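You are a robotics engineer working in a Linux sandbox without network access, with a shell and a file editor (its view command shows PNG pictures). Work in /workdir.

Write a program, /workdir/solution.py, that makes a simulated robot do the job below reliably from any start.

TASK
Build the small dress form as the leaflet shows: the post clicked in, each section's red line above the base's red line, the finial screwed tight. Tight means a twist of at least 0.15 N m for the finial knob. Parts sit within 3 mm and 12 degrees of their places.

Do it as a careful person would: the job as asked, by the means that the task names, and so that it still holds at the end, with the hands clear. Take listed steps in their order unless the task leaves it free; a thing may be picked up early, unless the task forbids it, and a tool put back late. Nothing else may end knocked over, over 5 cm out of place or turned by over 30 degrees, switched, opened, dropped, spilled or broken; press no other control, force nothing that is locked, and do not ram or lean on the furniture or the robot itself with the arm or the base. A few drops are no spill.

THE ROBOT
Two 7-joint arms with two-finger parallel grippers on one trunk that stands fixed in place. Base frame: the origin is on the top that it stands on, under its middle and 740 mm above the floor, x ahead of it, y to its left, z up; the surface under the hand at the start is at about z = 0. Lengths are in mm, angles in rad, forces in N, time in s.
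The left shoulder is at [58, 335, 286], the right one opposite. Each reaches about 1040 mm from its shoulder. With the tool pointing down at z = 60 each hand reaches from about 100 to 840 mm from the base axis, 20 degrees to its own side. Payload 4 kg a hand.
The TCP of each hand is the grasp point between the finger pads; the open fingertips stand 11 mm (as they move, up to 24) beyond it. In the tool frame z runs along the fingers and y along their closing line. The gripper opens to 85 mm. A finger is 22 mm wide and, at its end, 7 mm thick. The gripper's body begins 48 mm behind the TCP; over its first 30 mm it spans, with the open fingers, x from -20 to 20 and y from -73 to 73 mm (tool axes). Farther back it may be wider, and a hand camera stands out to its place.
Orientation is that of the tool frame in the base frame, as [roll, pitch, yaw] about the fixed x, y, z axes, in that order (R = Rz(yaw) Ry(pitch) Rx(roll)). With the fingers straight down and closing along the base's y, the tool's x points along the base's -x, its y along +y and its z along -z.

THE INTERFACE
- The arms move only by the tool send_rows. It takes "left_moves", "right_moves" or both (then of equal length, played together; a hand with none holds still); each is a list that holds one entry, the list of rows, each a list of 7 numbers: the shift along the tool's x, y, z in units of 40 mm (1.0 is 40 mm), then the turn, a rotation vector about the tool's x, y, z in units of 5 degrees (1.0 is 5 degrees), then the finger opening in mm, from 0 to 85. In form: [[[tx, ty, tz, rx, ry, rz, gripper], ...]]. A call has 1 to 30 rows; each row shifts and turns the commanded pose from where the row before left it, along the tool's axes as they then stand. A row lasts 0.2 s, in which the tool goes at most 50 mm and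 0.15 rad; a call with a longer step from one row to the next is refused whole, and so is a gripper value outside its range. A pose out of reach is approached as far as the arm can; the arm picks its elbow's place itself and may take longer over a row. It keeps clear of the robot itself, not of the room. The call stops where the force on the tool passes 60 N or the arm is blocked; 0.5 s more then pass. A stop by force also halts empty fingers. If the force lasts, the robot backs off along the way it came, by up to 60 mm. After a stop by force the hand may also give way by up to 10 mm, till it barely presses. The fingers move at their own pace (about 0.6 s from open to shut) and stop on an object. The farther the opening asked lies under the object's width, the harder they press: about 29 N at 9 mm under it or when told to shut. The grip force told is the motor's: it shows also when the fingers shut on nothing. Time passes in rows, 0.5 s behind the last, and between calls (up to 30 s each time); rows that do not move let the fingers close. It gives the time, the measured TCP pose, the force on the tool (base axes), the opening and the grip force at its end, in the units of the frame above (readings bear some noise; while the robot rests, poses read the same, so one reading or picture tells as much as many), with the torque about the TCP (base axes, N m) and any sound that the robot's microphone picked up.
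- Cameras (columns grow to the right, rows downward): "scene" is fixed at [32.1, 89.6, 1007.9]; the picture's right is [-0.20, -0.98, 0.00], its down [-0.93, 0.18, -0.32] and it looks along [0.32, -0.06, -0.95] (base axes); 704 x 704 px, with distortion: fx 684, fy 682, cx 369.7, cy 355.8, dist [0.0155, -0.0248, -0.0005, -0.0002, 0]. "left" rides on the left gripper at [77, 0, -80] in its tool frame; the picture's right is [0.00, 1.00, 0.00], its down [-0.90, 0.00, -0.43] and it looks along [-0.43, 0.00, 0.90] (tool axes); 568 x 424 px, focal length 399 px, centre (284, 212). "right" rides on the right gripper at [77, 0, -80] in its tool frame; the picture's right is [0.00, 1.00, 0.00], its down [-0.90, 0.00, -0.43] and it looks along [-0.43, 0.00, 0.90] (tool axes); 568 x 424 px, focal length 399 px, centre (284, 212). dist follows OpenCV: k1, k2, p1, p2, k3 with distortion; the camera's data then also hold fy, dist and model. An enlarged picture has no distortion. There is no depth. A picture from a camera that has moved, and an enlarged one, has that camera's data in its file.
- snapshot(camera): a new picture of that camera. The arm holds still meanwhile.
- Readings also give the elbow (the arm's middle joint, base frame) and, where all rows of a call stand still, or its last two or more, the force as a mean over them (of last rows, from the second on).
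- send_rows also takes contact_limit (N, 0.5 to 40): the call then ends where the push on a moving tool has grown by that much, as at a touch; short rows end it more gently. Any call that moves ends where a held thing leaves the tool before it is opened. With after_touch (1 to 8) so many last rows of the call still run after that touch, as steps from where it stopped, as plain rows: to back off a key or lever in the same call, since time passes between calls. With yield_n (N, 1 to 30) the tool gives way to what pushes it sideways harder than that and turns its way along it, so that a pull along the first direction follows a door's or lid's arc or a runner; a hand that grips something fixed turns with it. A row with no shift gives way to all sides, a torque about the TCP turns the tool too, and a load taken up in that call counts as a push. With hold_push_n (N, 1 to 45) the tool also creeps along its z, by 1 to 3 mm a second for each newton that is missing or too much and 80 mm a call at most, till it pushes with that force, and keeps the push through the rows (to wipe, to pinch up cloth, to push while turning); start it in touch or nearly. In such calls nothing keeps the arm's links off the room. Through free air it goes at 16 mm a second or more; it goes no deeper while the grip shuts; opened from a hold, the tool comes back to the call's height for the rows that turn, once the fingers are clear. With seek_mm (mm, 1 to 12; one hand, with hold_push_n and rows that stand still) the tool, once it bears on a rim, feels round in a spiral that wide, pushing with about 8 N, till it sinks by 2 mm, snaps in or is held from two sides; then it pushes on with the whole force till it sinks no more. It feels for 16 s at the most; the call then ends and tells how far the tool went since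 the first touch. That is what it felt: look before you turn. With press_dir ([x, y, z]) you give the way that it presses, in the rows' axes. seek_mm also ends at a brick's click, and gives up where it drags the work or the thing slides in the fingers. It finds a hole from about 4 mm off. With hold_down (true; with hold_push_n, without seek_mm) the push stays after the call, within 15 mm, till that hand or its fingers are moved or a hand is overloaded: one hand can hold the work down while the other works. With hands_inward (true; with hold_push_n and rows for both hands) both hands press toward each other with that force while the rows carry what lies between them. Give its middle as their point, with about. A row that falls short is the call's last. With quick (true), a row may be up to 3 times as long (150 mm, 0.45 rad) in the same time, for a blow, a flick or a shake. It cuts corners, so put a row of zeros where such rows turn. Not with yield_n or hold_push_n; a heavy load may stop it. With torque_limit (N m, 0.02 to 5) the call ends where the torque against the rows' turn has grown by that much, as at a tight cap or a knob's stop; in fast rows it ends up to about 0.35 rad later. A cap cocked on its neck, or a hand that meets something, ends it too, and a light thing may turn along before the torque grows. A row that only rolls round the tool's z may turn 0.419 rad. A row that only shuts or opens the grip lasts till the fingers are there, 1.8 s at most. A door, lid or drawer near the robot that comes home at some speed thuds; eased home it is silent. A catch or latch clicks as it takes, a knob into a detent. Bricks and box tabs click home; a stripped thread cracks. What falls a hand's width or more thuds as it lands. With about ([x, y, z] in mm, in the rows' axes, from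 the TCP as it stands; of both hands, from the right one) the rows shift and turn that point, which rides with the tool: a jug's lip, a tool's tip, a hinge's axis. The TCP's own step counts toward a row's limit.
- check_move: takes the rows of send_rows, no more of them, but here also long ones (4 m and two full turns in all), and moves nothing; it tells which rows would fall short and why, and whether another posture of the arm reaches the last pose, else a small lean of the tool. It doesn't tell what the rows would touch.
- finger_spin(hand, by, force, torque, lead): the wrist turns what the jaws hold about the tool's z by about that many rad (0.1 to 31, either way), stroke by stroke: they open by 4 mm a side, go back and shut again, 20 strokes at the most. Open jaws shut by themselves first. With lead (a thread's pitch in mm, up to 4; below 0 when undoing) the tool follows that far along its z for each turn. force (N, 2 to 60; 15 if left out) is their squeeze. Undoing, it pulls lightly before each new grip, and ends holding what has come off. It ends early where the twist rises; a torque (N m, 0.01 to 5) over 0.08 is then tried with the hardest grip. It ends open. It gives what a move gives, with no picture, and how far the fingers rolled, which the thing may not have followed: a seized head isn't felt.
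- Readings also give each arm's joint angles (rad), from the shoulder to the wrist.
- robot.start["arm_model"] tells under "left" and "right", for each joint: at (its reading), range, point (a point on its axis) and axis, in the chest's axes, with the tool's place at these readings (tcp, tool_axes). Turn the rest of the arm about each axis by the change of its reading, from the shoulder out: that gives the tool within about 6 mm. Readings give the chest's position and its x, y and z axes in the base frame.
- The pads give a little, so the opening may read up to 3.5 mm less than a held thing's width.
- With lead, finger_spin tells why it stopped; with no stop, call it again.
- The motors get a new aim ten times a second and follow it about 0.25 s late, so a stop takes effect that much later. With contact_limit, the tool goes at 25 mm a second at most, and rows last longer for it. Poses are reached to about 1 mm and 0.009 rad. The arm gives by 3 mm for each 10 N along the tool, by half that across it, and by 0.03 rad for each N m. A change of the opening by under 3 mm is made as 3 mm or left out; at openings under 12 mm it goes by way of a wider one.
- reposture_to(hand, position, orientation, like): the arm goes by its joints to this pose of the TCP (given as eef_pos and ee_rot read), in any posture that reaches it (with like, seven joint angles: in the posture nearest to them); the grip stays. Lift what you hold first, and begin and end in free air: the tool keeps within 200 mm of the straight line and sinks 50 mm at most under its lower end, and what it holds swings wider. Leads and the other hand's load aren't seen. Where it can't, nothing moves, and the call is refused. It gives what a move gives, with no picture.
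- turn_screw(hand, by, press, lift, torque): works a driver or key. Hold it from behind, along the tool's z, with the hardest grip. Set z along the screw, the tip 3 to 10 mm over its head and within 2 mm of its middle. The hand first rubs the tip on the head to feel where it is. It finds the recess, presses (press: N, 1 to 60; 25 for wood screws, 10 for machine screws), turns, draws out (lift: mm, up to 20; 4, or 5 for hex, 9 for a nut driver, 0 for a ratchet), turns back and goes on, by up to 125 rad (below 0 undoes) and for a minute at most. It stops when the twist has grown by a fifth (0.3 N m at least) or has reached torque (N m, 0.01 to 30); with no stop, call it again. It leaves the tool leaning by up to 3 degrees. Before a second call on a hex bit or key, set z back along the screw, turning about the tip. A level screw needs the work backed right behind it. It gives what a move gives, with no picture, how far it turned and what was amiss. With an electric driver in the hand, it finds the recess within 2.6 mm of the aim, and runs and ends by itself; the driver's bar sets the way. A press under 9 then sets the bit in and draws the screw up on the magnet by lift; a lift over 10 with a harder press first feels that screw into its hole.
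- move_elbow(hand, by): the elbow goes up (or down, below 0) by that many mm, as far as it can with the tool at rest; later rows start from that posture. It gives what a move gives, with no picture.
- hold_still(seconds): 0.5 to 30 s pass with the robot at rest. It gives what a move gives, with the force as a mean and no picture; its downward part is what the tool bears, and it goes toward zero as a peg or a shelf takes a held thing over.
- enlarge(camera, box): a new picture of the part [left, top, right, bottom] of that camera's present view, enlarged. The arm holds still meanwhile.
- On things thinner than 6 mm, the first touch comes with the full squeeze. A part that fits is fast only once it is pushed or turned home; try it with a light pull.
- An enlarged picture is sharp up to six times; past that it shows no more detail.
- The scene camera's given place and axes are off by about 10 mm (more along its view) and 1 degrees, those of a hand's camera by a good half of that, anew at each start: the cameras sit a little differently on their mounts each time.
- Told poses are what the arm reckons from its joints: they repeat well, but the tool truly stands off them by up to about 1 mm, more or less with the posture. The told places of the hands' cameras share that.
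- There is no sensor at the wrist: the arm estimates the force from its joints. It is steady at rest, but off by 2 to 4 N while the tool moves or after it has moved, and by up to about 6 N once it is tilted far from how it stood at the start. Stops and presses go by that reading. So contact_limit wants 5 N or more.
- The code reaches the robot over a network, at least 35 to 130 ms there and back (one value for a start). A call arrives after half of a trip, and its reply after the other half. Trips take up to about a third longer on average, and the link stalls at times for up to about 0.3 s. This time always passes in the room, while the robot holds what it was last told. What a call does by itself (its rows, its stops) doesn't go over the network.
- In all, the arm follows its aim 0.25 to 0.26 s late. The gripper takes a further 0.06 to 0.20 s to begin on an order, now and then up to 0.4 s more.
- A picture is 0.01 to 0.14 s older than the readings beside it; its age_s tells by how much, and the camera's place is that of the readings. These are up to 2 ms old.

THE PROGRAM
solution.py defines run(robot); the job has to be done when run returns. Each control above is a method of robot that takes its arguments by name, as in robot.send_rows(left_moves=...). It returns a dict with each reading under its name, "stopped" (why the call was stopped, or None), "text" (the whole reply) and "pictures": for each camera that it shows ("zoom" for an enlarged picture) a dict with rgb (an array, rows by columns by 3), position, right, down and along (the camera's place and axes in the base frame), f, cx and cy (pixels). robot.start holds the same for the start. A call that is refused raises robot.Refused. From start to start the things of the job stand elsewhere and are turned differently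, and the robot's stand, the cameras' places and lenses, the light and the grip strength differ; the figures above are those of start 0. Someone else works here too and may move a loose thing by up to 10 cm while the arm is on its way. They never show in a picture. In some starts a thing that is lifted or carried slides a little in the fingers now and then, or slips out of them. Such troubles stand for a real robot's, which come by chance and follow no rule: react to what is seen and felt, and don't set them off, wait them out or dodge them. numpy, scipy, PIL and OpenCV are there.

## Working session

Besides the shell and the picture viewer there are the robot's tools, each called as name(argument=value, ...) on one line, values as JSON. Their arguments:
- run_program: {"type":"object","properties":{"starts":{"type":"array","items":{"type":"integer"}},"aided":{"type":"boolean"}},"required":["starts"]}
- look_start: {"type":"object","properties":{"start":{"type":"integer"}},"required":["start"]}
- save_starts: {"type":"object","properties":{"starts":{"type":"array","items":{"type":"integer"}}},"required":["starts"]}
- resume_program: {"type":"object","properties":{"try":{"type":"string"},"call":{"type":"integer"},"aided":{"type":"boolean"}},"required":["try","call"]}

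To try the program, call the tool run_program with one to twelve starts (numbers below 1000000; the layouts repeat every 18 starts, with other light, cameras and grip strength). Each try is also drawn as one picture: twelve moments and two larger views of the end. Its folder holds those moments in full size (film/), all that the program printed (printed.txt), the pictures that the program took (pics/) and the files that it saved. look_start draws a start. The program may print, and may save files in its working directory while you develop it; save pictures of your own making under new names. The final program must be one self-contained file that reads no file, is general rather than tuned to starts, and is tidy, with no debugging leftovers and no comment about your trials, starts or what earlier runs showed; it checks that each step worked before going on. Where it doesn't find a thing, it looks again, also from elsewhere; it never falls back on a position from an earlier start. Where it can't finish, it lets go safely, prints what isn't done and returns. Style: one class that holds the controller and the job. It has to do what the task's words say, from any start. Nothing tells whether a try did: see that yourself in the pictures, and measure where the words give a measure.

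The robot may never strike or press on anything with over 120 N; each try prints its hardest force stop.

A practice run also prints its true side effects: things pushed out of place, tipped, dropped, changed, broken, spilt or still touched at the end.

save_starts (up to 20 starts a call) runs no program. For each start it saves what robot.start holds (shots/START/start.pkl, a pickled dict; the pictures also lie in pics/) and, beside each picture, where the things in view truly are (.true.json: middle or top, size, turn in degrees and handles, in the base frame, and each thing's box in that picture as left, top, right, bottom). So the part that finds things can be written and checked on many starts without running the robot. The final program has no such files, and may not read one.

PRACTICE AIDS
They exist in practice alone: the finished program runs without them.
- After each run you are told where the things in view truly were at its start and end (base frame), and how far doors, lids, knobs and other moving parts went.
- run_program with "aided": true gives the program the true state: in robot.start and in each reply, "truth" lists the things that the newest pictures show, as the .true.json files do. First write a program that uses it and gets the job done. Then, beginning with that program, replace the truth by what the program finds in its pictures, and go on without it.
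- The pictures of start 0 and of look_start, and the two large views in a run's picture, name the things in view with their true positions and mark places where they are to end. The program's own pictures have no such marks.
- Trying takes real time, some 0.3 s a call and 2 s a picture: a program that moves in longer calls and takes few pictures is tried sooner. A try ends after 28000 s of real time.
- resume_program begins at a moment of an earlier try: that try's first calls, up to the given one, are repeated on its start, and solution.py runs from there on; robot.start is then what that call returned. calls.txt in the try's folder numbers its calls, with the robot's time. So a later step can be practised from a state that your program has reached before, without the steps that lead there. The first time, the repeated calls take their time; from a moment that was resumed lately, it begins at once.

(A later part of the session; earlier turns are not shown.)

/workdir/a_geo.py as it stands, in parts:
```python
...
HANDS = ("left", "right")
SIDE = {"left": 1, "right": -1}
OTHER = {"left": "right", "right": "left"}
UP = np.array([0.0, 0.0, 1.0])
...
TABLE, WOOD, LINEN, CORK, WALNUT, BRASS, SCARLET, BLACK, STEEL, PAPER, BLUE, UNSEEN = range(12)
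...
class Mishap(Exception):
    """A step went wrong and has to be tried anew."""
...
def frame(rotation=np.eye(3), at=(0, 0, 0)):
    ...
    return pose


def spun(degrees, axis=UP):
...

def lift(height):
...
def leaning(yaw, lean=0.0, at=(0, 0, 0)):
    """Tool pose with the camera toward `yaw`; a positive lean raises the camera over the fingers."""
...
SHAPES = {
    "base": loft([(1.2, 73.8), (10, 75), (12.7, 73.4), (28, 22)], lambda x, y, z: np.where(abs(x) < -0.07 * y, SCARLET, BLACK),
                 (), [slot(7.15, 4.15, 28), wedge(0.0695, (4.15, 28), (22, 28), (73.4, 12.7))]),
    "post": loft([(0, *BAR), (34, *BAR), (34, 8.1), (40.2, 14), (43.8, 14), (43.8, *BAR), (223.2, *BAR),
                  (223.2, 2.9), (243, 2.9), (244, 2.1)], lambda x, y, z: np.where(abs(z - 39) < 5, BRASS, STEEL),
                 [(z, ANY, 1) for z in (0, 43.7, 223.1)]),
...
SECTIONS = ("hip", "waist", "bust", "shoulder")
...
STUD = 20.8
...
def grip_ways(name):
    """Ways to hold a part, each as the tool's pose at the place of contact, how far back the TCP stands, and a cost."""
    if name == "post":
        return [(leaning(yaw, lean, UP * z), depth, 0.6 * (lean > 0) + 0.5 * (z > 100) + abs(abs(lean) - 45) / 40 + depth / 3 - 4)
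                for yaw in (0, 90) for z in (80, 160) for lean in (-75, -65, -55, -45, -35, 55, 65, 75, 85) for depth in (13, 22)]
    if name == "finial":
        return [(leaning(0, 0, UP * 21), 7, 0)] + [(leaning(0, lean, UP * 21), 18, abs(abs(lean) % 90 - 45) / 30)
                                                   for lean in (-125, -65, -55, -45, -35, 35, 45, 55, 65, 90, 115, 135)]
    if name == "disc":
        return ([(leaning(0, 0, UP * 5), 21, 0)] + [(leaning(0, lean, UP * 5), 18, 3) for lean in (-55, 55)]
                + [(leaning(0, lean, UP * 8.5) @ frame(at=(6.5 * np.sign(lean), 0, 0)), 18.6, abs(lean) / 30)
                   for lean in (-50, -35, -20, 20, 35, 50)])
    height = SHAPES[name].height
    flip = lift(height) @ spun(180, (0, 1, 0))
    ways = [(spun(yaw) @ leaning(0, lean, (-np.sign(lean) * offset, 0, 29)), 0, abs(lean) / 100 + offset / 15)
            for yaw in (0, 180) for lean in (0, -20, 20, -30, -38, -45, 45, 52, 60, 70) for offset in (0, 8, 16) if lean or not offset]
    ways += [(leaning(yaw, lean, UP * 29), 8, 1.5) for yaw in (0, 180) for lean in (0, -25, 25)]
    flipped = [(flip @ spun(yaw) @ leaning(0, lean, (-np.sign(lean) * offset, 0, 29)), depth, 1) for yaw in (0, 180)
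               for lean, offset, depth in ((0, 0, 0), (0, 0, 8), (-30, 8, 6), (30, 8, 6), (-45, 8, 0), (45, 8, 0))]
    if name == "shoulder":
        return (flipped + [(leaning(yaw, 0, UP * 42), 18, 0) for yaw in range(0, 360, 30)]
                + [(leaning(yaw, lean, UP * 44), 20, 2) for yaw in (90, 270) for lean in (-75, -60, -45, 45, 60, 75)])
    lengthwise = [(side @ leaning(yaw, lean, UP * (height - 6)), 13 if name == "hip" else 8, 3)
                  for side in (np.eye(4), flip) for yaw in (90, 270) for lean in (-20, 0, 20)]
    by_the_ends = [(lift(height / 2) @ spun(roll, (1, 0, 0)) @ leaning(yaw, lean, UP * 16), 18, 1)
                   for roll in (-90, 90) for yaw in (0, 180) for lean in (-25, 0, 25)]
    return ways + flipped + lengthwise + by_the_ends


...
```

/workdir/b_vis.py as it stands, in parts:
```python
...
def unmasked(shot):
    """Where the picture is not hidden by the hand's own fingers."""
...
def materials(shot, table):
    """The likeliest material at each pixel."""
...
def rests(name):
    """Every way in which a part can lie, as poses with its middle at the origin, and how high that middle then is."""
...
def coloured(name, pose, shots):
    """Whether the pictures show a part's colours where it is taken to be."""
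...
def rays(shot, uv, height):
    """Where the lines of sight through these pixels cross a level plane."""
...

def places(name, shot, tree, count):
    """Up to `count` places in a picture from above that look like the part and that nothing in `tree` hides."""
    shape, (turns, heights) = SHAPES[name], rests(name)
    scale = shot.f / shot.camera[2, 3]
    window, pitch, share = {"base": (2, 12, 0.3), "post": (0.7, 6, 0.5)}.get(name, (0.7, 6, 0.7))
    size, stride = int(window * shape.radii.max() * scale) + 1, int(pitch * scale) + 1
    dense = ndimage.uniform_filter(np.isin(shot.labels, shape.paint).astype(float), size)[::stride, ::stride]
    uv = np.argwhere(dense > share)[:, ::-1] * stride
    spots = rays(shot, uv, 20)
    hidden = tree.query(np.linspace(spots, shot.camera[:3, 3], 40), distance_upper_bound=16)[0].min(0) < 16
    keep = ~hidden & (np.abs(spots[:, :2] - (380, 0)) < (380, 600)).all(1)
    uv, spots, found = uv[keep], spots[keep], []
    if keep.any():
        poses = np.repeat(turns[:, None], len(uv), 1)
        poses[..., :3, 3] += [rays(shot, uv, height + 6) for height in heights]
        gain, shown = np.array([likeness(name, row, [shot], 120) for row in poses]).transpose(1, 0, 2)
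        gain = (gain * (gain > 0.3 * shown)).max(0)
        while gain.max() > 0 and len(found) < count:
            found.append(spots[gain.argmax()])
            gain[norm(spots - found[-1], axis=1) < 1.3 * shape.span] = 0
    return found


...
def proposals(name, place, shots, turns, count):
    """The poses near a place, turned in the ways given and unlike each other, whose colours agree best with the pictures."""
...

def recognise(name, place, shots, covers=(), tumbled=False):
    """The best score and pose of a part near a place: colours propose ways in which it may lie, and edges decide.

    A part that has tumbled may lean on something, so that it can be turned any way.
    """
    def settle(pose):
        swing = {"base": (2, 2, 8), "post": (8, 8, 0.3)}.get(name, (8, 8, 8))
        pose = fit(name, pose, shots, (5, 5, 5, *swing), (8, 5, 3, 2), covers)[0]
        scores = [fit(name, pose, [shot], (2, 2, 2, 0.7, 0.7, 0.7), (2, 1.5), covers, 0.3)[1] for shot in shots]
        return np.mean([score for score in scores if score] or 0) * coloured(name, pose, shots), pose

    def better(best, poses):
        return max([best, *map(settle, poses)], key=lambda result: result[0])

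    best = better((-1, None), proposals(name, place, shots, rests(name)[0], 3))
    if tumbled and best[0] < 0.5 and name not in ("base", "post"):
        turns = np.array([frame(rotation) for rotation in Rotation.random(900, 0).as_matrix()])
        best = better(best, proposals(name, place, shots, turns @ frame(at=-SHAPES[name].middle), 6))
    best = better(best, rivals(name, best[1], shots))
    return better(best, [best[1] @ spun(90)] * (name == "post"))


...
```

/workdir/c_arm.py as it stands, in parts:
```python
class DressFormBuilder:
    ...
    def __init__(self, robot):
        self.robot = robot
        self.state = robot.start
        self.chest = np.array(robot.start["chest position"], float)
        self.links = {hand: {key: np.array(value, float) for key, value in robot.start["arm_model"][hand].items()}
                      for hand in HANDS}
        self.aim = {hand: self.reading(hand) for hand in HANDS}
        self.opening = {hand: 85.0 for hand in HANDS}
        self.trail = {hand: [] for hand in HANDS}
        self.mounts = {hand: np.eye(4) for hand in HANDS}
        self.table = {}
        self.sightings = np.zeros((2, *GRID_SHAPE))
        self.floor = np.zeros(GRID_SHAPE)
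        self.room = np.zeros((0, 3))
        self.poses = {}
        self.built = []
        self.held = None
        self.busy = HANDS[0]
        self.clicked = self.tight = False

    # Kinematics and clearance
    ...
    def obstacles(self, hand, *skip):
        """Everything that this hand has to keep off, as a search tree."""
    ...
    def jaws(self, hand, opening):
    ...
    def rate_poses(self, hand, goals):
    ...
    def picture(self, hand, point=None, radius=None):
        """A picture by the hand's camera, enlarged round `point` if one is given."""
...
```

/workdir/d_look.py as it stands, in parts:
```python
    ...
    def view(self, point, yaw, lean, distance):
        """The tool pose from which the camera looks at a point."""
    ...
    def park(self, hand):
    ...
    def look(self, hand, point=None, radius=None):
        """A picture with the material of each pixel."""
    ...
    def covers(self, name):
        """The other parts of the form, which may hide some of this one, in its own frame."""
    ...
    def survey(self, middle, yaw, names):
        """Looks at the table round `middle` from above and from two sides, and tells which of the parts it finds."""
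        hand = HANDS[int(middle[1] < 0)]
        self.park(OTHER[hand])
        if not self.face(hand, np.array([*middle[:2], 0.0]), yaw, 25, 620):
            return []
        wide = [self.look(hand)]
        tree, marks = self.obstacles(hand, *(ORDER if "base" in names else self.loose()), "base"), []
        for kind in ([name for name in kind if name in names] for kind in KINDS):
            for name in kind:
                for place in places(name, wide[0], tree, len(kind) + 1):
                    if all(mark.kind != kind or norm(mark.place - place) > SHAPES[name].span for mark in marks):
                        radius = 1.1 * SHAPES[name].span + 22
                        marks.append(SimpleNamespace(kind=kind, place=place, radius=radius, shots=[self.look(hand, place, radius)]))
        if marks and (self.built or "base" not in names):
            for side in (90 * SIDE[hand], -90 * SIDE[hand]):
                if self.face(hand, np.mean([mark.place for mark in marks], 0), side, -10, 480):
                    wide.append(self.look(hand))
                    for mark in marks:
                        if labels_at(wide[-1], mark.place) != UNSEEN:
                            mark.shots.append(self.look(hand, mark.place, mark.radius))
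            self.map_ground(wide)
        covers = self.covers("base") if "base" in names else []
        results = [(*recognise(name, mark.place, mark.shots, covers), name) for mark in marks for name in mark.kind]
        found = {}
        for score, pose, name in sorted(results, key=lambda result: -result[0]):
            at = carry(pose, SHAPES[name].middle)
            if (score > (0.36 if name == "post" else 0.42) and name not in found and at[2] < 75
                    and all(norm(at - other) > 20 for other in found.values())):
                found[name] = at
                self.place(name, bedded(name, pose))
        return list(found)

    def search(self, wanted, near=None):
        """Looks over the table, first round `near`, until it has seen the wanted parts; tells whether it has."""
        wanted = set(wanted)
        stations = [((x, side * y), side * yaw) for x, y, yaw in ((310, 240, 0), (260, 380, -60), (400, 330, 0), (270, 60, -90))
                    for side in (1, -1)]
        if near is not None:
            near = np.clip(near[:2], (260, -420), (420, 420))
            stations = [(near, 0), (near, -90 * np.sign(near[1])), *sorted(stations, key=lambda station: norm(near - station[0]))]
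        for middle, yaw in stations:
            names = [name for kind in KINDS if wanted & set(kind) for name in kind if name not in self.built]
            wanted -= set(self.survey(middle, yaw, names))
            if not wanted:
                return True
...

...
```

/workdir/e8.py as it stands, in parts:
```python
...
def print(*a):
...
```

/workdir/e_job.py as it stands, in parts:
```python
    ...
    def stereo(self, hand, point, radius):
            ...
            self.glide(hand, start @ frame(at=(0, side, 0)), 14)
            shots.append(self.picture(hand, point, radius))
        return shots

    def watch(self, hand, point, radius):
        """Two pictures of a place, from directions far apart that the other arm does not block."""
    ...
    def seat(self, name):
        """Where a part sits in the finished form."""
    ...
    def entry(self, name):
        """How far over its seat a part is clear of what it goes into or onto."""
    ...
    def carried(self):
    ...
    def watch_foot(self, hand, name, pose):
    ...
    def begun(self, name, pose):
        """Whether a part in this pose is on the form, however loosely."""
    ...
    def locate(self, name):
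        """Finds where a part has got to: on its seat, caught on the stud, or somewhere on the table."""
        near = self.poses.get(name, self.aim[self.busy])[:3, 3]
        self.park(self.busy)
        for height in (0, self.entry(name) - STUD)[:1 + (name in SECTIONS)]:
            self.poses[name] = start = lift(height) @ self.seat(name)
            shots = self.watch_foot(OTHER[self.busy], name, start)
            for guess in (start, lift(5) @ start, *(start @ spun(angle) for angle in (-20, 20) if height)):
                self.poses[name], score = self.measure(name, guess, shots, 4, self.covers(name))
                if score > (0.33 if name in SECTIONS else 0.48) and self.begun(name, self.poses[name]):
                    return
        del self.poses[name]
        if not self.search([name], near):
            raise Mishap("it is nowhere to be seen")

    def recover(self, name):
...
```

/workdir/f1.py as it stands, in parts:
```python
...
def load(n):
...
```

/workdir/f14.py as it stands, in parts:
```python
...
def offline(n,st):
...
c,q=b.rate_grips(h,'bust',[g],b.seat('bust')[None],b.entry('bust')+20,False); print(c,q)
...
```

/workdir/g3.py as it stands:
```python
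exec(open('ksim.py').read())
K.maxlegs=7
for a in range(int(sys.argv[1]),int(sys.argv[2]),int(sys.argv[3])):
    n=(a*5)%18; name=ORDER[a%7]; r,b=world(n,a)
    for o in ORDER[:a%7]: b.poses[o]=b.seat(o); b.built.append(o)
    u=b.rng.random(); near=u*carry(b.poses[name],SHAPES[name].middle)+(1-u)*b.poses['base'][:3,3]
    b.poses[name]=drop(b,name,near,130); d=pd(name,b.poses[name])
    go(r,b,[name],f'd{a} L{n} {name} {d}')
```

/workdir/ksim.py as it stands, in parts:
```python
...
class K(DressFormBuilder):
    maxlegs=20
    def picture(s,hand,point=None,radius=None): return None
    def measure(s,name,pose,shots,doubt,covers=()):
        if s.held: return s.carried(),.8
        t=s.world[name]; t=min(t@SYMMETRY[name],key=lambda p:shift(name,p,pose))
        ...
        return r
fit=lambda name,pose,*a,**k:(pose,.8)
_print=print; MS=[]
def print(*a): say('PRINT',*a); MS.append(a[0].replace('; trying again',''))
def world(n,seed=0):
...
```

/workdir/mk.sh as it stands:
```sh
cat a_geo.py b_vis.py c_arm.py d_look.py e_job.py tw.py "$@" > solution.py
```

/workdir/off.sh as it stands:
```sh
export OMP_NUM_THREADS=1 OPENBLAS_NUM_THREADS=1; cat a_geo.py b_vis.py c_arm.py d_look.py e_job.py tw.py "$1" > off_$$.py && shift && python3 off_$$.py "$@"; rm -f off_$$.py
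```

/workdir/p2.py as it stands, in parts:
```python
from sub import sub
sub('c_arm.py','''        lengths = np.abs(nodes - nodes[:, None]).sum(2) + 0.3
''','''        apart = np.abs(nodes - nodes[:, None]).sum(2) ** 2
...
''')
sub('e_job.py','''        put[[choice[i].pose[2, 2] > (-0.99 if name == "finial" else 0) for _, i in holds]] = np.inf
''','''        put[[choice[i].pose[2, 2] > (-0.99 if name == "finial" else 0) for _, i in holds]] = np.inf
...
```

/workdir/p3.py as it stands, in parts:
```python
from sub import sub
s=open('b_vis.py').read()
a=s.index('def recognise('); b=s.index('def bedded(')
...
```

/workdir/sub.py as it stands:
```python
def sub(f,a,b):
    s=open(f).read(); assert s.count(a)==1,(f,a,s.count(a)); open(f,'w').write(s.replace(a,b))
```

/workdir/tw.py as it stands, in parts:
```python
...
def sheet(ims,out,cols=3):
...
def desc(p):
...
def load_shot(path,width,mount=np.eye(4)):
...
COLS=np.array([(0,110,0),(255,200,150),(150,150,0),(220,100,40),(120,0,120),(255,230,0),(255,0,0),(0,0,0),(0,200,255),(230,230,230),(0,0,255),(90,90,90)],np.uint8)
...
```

```bash
cd /workdir && mkdir -p bak38 && cp a_geo.py b_vis.py c_arm.py d_look.py e_job.py bak38/ && cat > ed1.py <<'EOF'
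from sub import sub
# finial: deeper leaning grips
sub('a_geo.py','''        return [(leaning(0, 0, UP * 21), 7, 0)] + [(leaning(0, lean, UP * 21), 18, abs(abs(lean) % 90 - 45) / 30)
                                                   for lean in (-125, -65, -55, -45, -35, 35, 45, 55, 65, 90, 115, 135)]
''','''        return [(leaning(0, 0, UP * 21), 7, 0)] + [
            (leaning(0, lean, UP * 21) @ frame(at=(-3 * np.sin(np.radians(2 * lean)), 0, 0)), depth,
             abs(abs(lean) % 90 - 45) / 30 + depth - 15.3)
            for lean in (-125, -65, -55, -45, -35, 35, 45, 55, 65, 90, 115, 135) for depth in (15.3, 18)]
''')
# recognise
sub('b_vis.py','''def recognise(name, place, shots, covers=(), tumbled=False):''','''def recognise(name, place, shots, covers, tumbled):''')
sub('b_vis.py','''    best = better((-1, None), proposals(name, place, shots, rests(name)[0], 3))
    if tumbled and best[0] < 0.5 and name not in ("base", "post"):
        turns = np.array([frame(rotation) for rotation in Rotation.random(900, 0).as_matrix()])
        best = better(best, proposals(name, place, shots, turns @ frame(at=-SHAPES[name].middle), 6))
''','''    turns, count = rests(name)[0], 3
    if tumbled and name not in ("base", "post"):
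        turns, count = [frame(rotation) for rotation in Rotation.random(900, 0).as_matrix()] @ frame(at=-SHAPES[name].middle), 6
    best = better((-1, None), proposals(name, place, shots, turns, count))
''')
sub('d_look.py','''        results = [(*recognise(name, mark.place, mark.shots, covers), name) for mark in marks for name in mark.kind]
        found = {}
''','''        results, found = [], {}
        for mark in marks:
            for tumbled in (False, True)[:1 + bool(self.built)]:
                tried = [(*recognise(name, mark.place, mark.shots, covers, tumbled), name) for name in mark.kind]
                results += tried
                if max(score for score, _, _ in tried) > 0.5:
                    break
''')
# locate
sub('c_arm.py','''        self.held = None
        self.busy = HANDS[0]
''','''        self.held = None
        self.last_seen = frame(at=(300, 0, 0))
        self.busy = HANDS[0]
''')
sub('c_arm.py','''            self.held = None
            raise Mishap("it slipped out of the fingers")''','''            self.last_seen, self.held = self.carried(), None
            raise Mishap("it slipped out of the fingers")''')
sub('e_job.py','''            shots.append(self.picture(hand, point, radius))
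        return shots

    def measure''','''            shots.append(self.look(hand, point, radius))
        return shots

    def measure''')
sub('e_job.py','''        near = self.poses.get(name, self.aim[self.busy])[:3, 3]
        self.park(self.busy)
        for height in (0, self.entry(name) - STUD)[:1 + (name in SECTIONS)]:
            self.poses[name] = start = lift(height) @ self.seat(name)
            shots = self.watch_foot(OTHER[self.busy], name, start)
            for guess in (start, lift(5) @ start, *(start @ spun(angle) for angle in (-20, 20) if height)):
                self.poses[name], score = self.measure(name, guess, shots, 4, self.covers(name))
                if score > (0.33 if name in SECTIONS else 0.48) and self.begun(name, self.poses[name]):
                    return
        del self.poses[name]
        if not self.search([name], near):
            raise Mishap("it is nowhere to be seen")
''','''        self.last_seen = self.poses.pop(name, self.last_seen)
        self.park(self.busy)
        at_form = norm((self.last_seen - self.seat(name))[:2, 3]) < 80
        for height in (0, self.entry(name) - STUD)[:at_form * (1 + (name in SECTIONS))]:
            self.poses[name] = start = lift(height) @ self.seat(name)
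            shots = self.watch_foot(OTHER[self.busy], name, start)
            for guess in (start, lift(5) @ start, *(start @ spun(angle) for angle in (-20, 20) if height)):
                pose, score = self.measure(name, guess, shots, 4, self.covers(name))
                if (score > (0.33 if name in SECTIONS else 0.48) and self.begun(name, pose)
                        and (name == "post" or coloured(name, pose, shots))):
                    self.poses[name] = pose
                    return
            del self.poses[name]
        if not self.search([name], self.last_seen[:3, 3]):
            raise Mishap("it is nowhere to be seen")
''')
EOF
python3 ed1.py; ls runs | tail -30; cat f20.py f25.py
```

```text
033_start9
034_start10
035_start10
036_start18
036_start19
036_start21
036_start23
036_start25
036_start26
036_start30
036_start31
036_start32
036_start33
036_start34
036_start35
037_start38
037_start39
037_start40
037_start41
037_start42
037_start43
037_start44
037_start45
037_start46
037_start47
037_start57
037_start61
038_start39
039_start43
040_start45
exec(open('f14.py').read().split("b=offline")[0])
import sys
n=int(sys.argv[1]); name=sys.argv[3]
b=offline(n%18,f'runs/{sys.argv[2]}_start{n}/state_{name}.pkl')
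P=b.poses[name]; print(pd(name,P))
exec(open('ksim.py').read().split('class Ref')[0]); T=truth(n%18)
for k,t in T.items():
    if 'leaflet' in k or 'board' in k: print(k,t['centre'],t['size'],t['yaw'])
tree=b.obstacles('left',name); out=[]
for g in grips(name,9):
    tools=P@SYMMETRY[name]@g.pose
    gap=np.min([b.hand_gap(tree,tools,hand_balls(round(w))) for w in (g.width,g.gape)],0); k=gap.argmax()
    bl=hand_balls(round(g.gape)); c=carry(tools[k],bl[:,:3]); d,i=tree.query(c); j=(d-bl[:,3]).argmin()
    out.append((gap[k],desc(tools[k]),desc(g.pose),bl[j],tree.data[i[j]].round(),[b.rate_grips(h,name,[g],P@SYMMETRY[name],60,True)[0].min().round(1) for h in HANDS],[b.reach(h,tree,tools[k][None,None],0)[0].min().round(1) for h in HANDS]))
for o in sorted(out,key=lambda o:-o[0])[:14]: print(round(o[0],1),*o[1:5],*o[5],*o[6])
from PIL import Image
Image.fromarray(plot(b,T)).resize((1440,740)).save('v/m.png')
import glob,json,sys,re
from PIL import Image
exec(open('ksim.py').read().split('class Ref')[0])
for d in sorted(glob.glob('runs/03[36]_start*'))[int(sys.argv[1])::2]:
    n=int(d.split('start')[1]); st=pickle.load(open(d+'/state_post.pkl','rb')); T=truth(n%18)['form post']; c=np.array(T['centre'],float)
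    fs=sorted(glob.glob(d+'/pics/*.png')); wide=[i for i,f in enumerate(fs) if f.endswith('_right.png')]
    wide=[i for i in wide if i>20][:3]; shots=[]
    for i in wide:
        best=None
        for f in fs[i+1:i+7]:
            if 'zoom' not in f: break
            sh=load_shot(f[:-4],85,st['mounts']['right']); uv=pixels(sh,carry(inv(sh.camera),c))
            L=carry(inv(sh.camera),c)[2]; rad=212*L/sh.f
            if rad>100 and (best is None or norm(uv-(284,212))<best[0]): best=(norm(uv-(284,212)),sh)
        if best:
            sh=best[1]; sh.labels=np.where(unmasked(sh),materials(sh,st['table']['right']),UNSEEN); sh.labels[[0,-1]]=sh.labels[:,[0,-1]]=UNSEEN; shots.append(sh)
    out=[]
    for off in ((0,0,0),(6,-7,0)):
        s,p=_rec('post',c+off,shots)
        sc=[np.mean([fit('post',fit('post',p@spun(a),shots,(5,5,5,8,8,.3),(8,5,3,2))[0],[sh],(2,2,2,.7,.7,.7),(2,1.5),(),.3)[1] for sh in shots]) for a in (0,90)]
        out.append(f'{s:.2f} {(carry(p,122*UP)-c).round(1)} roll {np.degrees(np.arcsin(abs(p[2,0]))):.0f} {np.round(sc,2)}')
    print(n,len(shots),*out,flush=True)
```

```bash
cd /workdir && ls runs/037_start57/pics | grep -v json | grep -v zoom | tail -30 | tr '\n' ' '; cat f14.py; cat > f27.py <<'EOF'
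import glob,sys
d=sys.argv[1]; st=pickle.load(open(d+'/state_post.pkl','rb'))
fs=[f for f in sorted(glob.glob(d+'/pics/*.png')) if 'zoom' not in f and 'scene' not in f]
ims=[]
for i in map(int,sys.argv[2:]):
    f=fs[i]; h='left' if 'left' in f else 'right'
    sh=load_shot(f[:-4],85,st['mounts'][h]); sh.labels=np.where(unmasked(sh),materials(sh,st['table'][h]),UNSEEN)
    print(f,desc(sh.tool)); ims+=[sh.rgb,COLS[sh.labels]]
sheet(ims,'v/m.png',4)
EOF
sh off.sh f27.py runs/037_start57 -1 -2 -3 -4 -5 -6
```

```text
813_right.png 816_right.png 818_right.png 823_left.png 827_right.png 830_left.png 835_right.png 839_left.png 845_right.png 851_left.png 876_right.png 879_right.png 881_right.png 886_left.png 890_right.png 893_left.png 897_right.png 901_left.png 907_right.png 913_left.png 936_right.png 939_right.png 941_right.png 946_left.png 950_right.png 953_left.png 957_right.png 961_left.png 968_right.png 974_left.png class Fake:
    def __init__(s,n): s.start=pickle.load(open(f'shots/{n}/start.pkl','rb'))
def offline(n,st):
    b=DressFormBuilder(Fake(n)); vars(b).update(pickle.load(open(st,'rb')))
    for h in HANDS:
        g=leaning(-60*SIDE[h],0,(250,470*SIDE[h],430)); c,q=b.reach(h,cKDTree(STAND),g[None,None],0); b.state=dict(b.state); b.state[h+"_joint angles"]=q[0,c.argmin()]; b.aim[h]=g
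    return b
b=offline(2,'runs/028_start2/state_bust.pkl')
h,i,pl=b.plan('bust',[]); g=grips('bust')[i]; print(h,desc(g.pose))
c,q=b.rate_grips(h,'bust',[g],b.seat('bust')[None],b.entry('bust')+20,False); print(c,q)
q=q[0]
for z in (130,110,90,50,0):
    q,_=b.solve(h,q,(lift(z)@b.seat('bust')@g.pose)[None],8); t,p,_=b.chain(h,q); print(z,q,p[0,[1,3,5]].round().tolist(),b.arm_gap(h,b.obstacles(h,'bust'),q))
runs/037_start57/pics/974_left.png y-60 L25 [245. 407. 515.]
runs/037_start57/pics/968_right.png y60 L25 [ 245. -407.  515.]
runs/037_start57/pics/961_left.png y-0 L25 [370. 330. 514.]
runs/037_start57/pics/957_right.png y-0 L25 [ 370. -331.  515.]
runs/037_start57/pics/953_left.png y-0 L25 [280. 240. 515.]
runs/037_start57/pics/950_right.png y0 L25 [ 280. -241.  514.]
```

View /workdir/v/m.png

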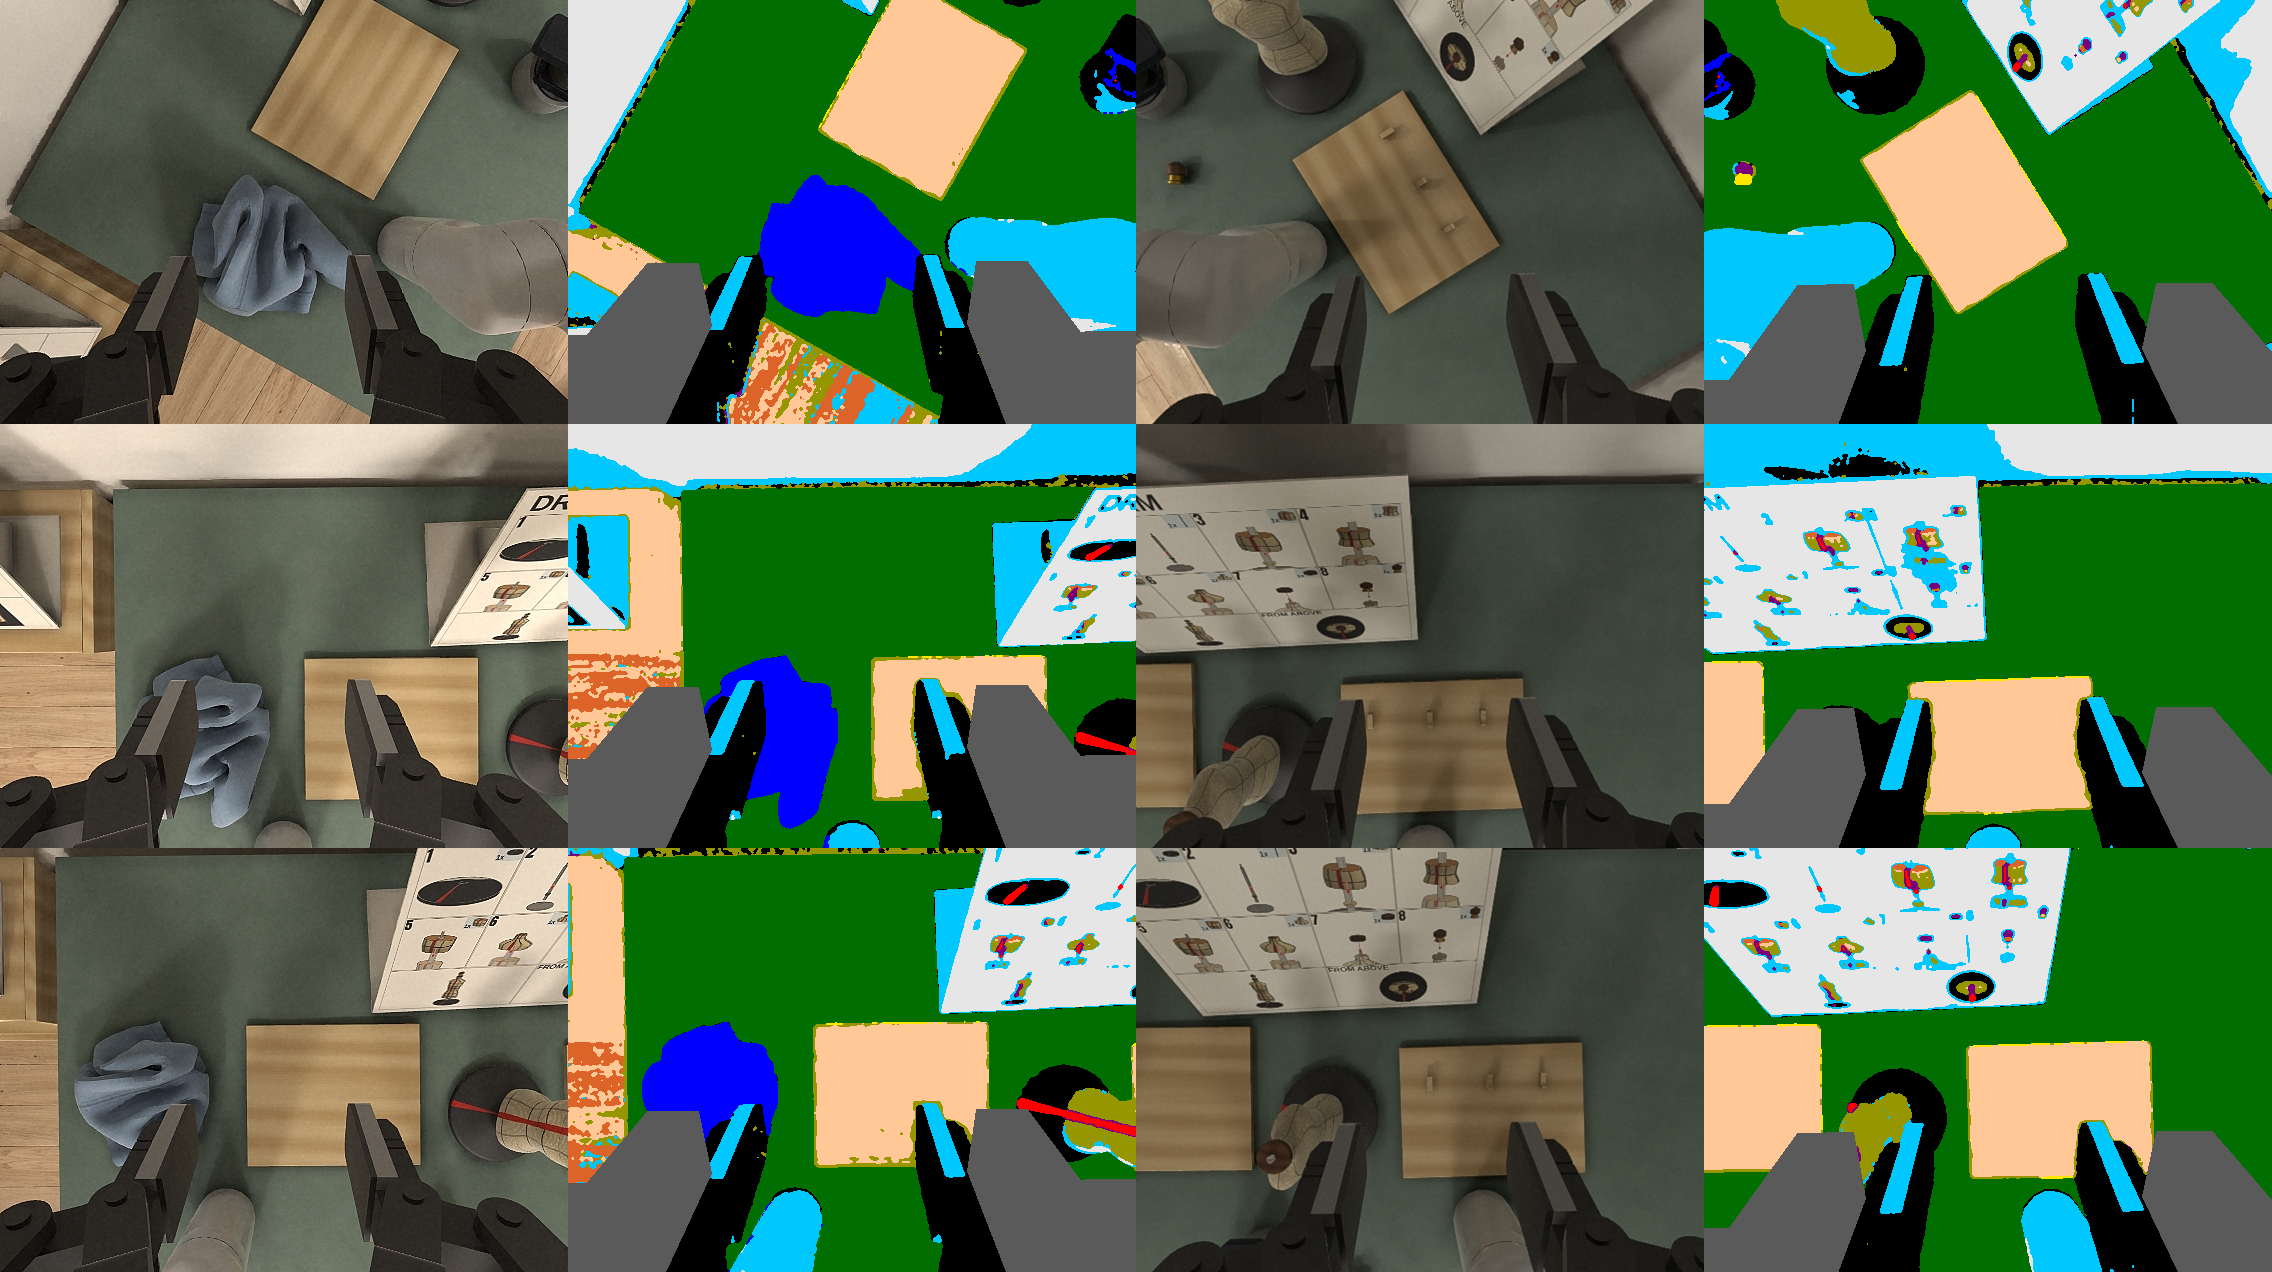

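```bash
cd /workdir && cat > ed2.py <<'EOF'
from sub import sub
sub('b_vis.py','''    """Up to `count` places in a picture from above that look like the part and that nothing in `tree` hides."""''',
'''    """Up to `count` places on the table that look like the part from above and that nothing in `tree` hides."""''')
sub('b_vis.py','''    uv = np.argwhere(dense > share)[:, ::-1] * stride
    spots = rays(shot, uv, 20)
    hidden = tree.query(np.linspace(spots, shot.camera[:3, 3], 40), distance_upper_bound=16)[0].min(0) < 16
    keep = ~hidden & (np.abs(spots[:, :2] - (380, 0)) < (380, 600)).all(1)
''','''    uv = np.argwhere((dense > share) & table_top(shot)[::stride, ::stride])[:, ::-1] * stride
    spots = rays(shot, uv, 20)
    keep = tree.query(np.linspace(spots, shot.camera[:3, 3], 40), distance_upper_bound=16)[0].min(0) >= 16
''')
sub('b_vis.py','''def places(name, shot, tree, count):''','''def table_top(shot):
    """The part of a picture that lies within the table's edges."""
    mask = np.zeros(shot.labels.shape, np.uint8)
    bare = np.argwhere(ndimage.binary_opening(shot.labels == TABLE, np.ones((9, 9))))[:, ::-1]
    if len(bare):
        cv2.fillConvexPoly(mask, cv2.convexHull(bare.astype(np.int32)), 1)
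    return ndimage.maximum_filter(mask, 15) > 0


def places(name, shot, tree, count):''')
sub('d_look.py','''        wide = [self.look(hand)]
''','''        self.jaws(hand, 85)
        wide = [self.look(hand)]
''')
sub('d_look.py','''        stations = [((x, side * y), side * yaw) for x, y, yaw in ((310, 240, 0), (260, 380, -60), (400, 330, 0), (270, 60, -90))
                    for side in (1, -1)]
''','''        stations = [((x, side * y), side * yaw) for side in (1, -1)
                    for x, y, yaw in ((310, 240, 0), (260, 380, -60), (400, 330, 0), (270, 60, -90), (300, 520, 0), (140, 160, -120))]
''')
EOF
python3 ed2.py; cat > f28.py <<'EOF'
import glob,sys
d=sys.argv[1]; st=pickle.load(open(d+'/state_post.pkl','rb'))
exec(open('f14.py').read().split("b=offline")[0])
b=offline(int(d.split('start')[1])%18,d+'/state.pkl')
fs=[f for f in sorted(glob.glob(d+'/pics/*.png')) if 'zoom' not in f and 'scene' not in f]
for f in fs[-12:]:
    h='left' if 'left' in f else 'right'
    sh=load_shot(f[:-4],45,st['mounts'][h]); sh.labels=np.where(unmasked(sh),materials(sh,st['table'][h]),UNSEEN)
    print(f[-14:],desc(sh.tool),[p.round() for p in places('finial',sh,b.obstacles(h,'finial','base'),2)])
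for (x,y,yaw) in ((300,520,0),(140,160,-120)):
  for h in HANDS:
    s=SIDE[h]; ways=np.array(list(itertools.product((0, -20, 20, -45, 45, -75, 75), (0, -10, 10))))
    goals=[b.view(np.array([x,s*y,0.]),s*yaw+m,25+u,620) for m,u in ways]; c,q=b.rate_poses(h,goals); c=c.min(1)+np.abs(ways)@(.04,.1); print(x,y,h,ways[c.argmin()],c.min().round(1),desc(goals[c.argmin()]))
EOF
sh off.sh f28.py runs/037_start57;  sh off.sh f28.py runs/037_start42; cat v/o1.txt
```

```text
/907_right.png y60 L25 [ 245. -407.  514.] [array([ -36., -141.,   20.])]
s/913_left.png y-60 L25 [245. 406. 515.] []
/936_right.png y0 L25 [301.  -5. 514.] []
/939_right.png y90 L25 [331. -35. 515.] [array([ -29., -140.,   20.])]
/941_right.png y90 L25 [270. -91. 515.] [array([ -29., -137.,   20.])]
s/946_left.png y-90 L25 [270.  90. 515.] [array([ -34., -139.,   20.])]
/950_right.png y0 L25 [ 280. -241.  514.] []
s/953_left.png y-0 L25 [280. 240. 515.] []
/957_right.png y-0 L25 [ 370. -331.  515.] []
s/961_left.png y-0 L25 [370. 330. 514.] []
/968_right.png y60 L25 [ 245. -407.  515.] [array([ -34., -145.,   20.])]
s/974_left.png y-60 L25 [245. 407. 515.] []
300 520 left [0 0] 0.4 y0 L25 [270. 520. 514.]
300 520 right [0 0] 0.1 y0 L25 [ 270. -520.  514.]
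140 160 left [0 0] 0.9 y-120 L25 [155. 186. 514.]
140 160 right [0 0] 0.4 y120 L25 [ 155. -186.  514.]
s/942_left.png y-135 L-10 [ 351. -162.  345.] [array([476., -43.,  20.])]
/947_right.png y-0 L25 [ 281. -240.  515.] [array([485., -41.,  20.])]
/950_right.png y-90 L-10 [ 486. -229.  344.] [array([489., -44.,  20.])]
/954_right.png y135 L-10 [352.  93. 345.] []
s/961_left.png y-0 L25 [370. 329. 514.] [array([487., -23.,  20.])]
s/965_left.png y90 L-10 [487. 165. 345.] [array([488., -23.,  20.])]
s/969_left.png y-135 L-10 [ 353. -157.  344.] [array([480., -40.,  20.])]
s/975_left.png y-60 L25 [245. 406. 514.] []
/979_right.png y0 L25 [ 371. -329.  514.] [array([483., -39.,  20.])]
/983_right.png y-90 L-10 [ 484. -227.  345.] [array([486., -49.,  20.])]
/987_right.png y135 L-10 [350.  95. 344.] []
/992_right.png y60 L25 [ 245. -406.  514.] []
300 520 left [0 0] 0.1 y0 L25 [270. 520. 514.]
300 520 right [-20   0] 0.9 y-20 L25 [ 271. -510.  514.]
140 160 left [0 0] 0.5 y-120 L25 [155. 186. 514.]
140 160 right [  0 -10] 1.5 y120 L15 [ 110. -109.  512.]
7 ok legs 11 calls 471 path 380 short 1 cpu 186 []
3 ok legs 11 calls 503 path 392 short 0 cpu 218 []
8 ok legs 9 calls 437 path 363 short 0 cpu 123 []
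5 ok legs 8 calls 415 path 349 short 0 cpu 113 []
```

```bash
cd /workdir && pkill -f off_; python3 - <<'EOF'
from sub import sub
sub('ksim.py','''    def picture(s,hand,point=None,radius=None): return None
''','''    def picture(s,hand,point=None,radius=None): return None
    look=picture
''')
sub('ksim.py','''fit=lambda name,pose,*a,**k:(pose,.8)
''','''fit=lambda name,pose,*a,**k:(pose,.8)
coloured=lambda *a:True
''')
EOF
sh mk.sh e8.py; (sh off.sh g3.py 0 140 2 > v/o1.txt 2>&1 &) ; sleep 1; (sh off.sh g3.py 1 140 2 > v/o2.txt 2>&1 &); sleep 100; cat v/o1.txt v/o2.txt
```

```text
d0 L0 post [ 459.3 -205.7   20.3] tilt 92.0 yaw 28.6 ok legs 1 calls 44 path 43 short 0 cpu 11 []
d2 L10 waist [381.4 130.2  31.5] tilt 180.0 yaw -174.4 ok legs 3 calls 119 path 69 short 0 cpu 55 []
d4 L2 shoulder [268.9 -29.5  18.9] tilt 104.0 yaw 71.2 ok legs 2 calls 80 path 57 short 0 cpu 15 []
d1 L5 hip [111.2 200.7  28.7] tilt 96.0 yaw 127.7 ok legs 2 calls 109 path 77 short 0 cpu 23 []
d3 L15 bust [158.7 179.8  21. ] tilt 0.0 yaw 146.8 ok legs 1 calls 46 path 47 short 0 cpu 8 []
d5 L7 disc [217.9  23.3   5. ] tilt 0.0 yaw -116.8 ok legs 1 calls 45 path 46 short 0 cpu 14 []
d7 L17 post [ 277.4 -129.7   11.3] tilt 92.0 yaw -119.0 FAIL no plan legs 0 calls 5 path 9 short 0 cpu 16 []
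d9 L9 waist [385.7 127.9  31.5] tilt 180.0 yaw -122.3 ok legs 3 calls 110 path 73 short 0 cpu 36 []
```

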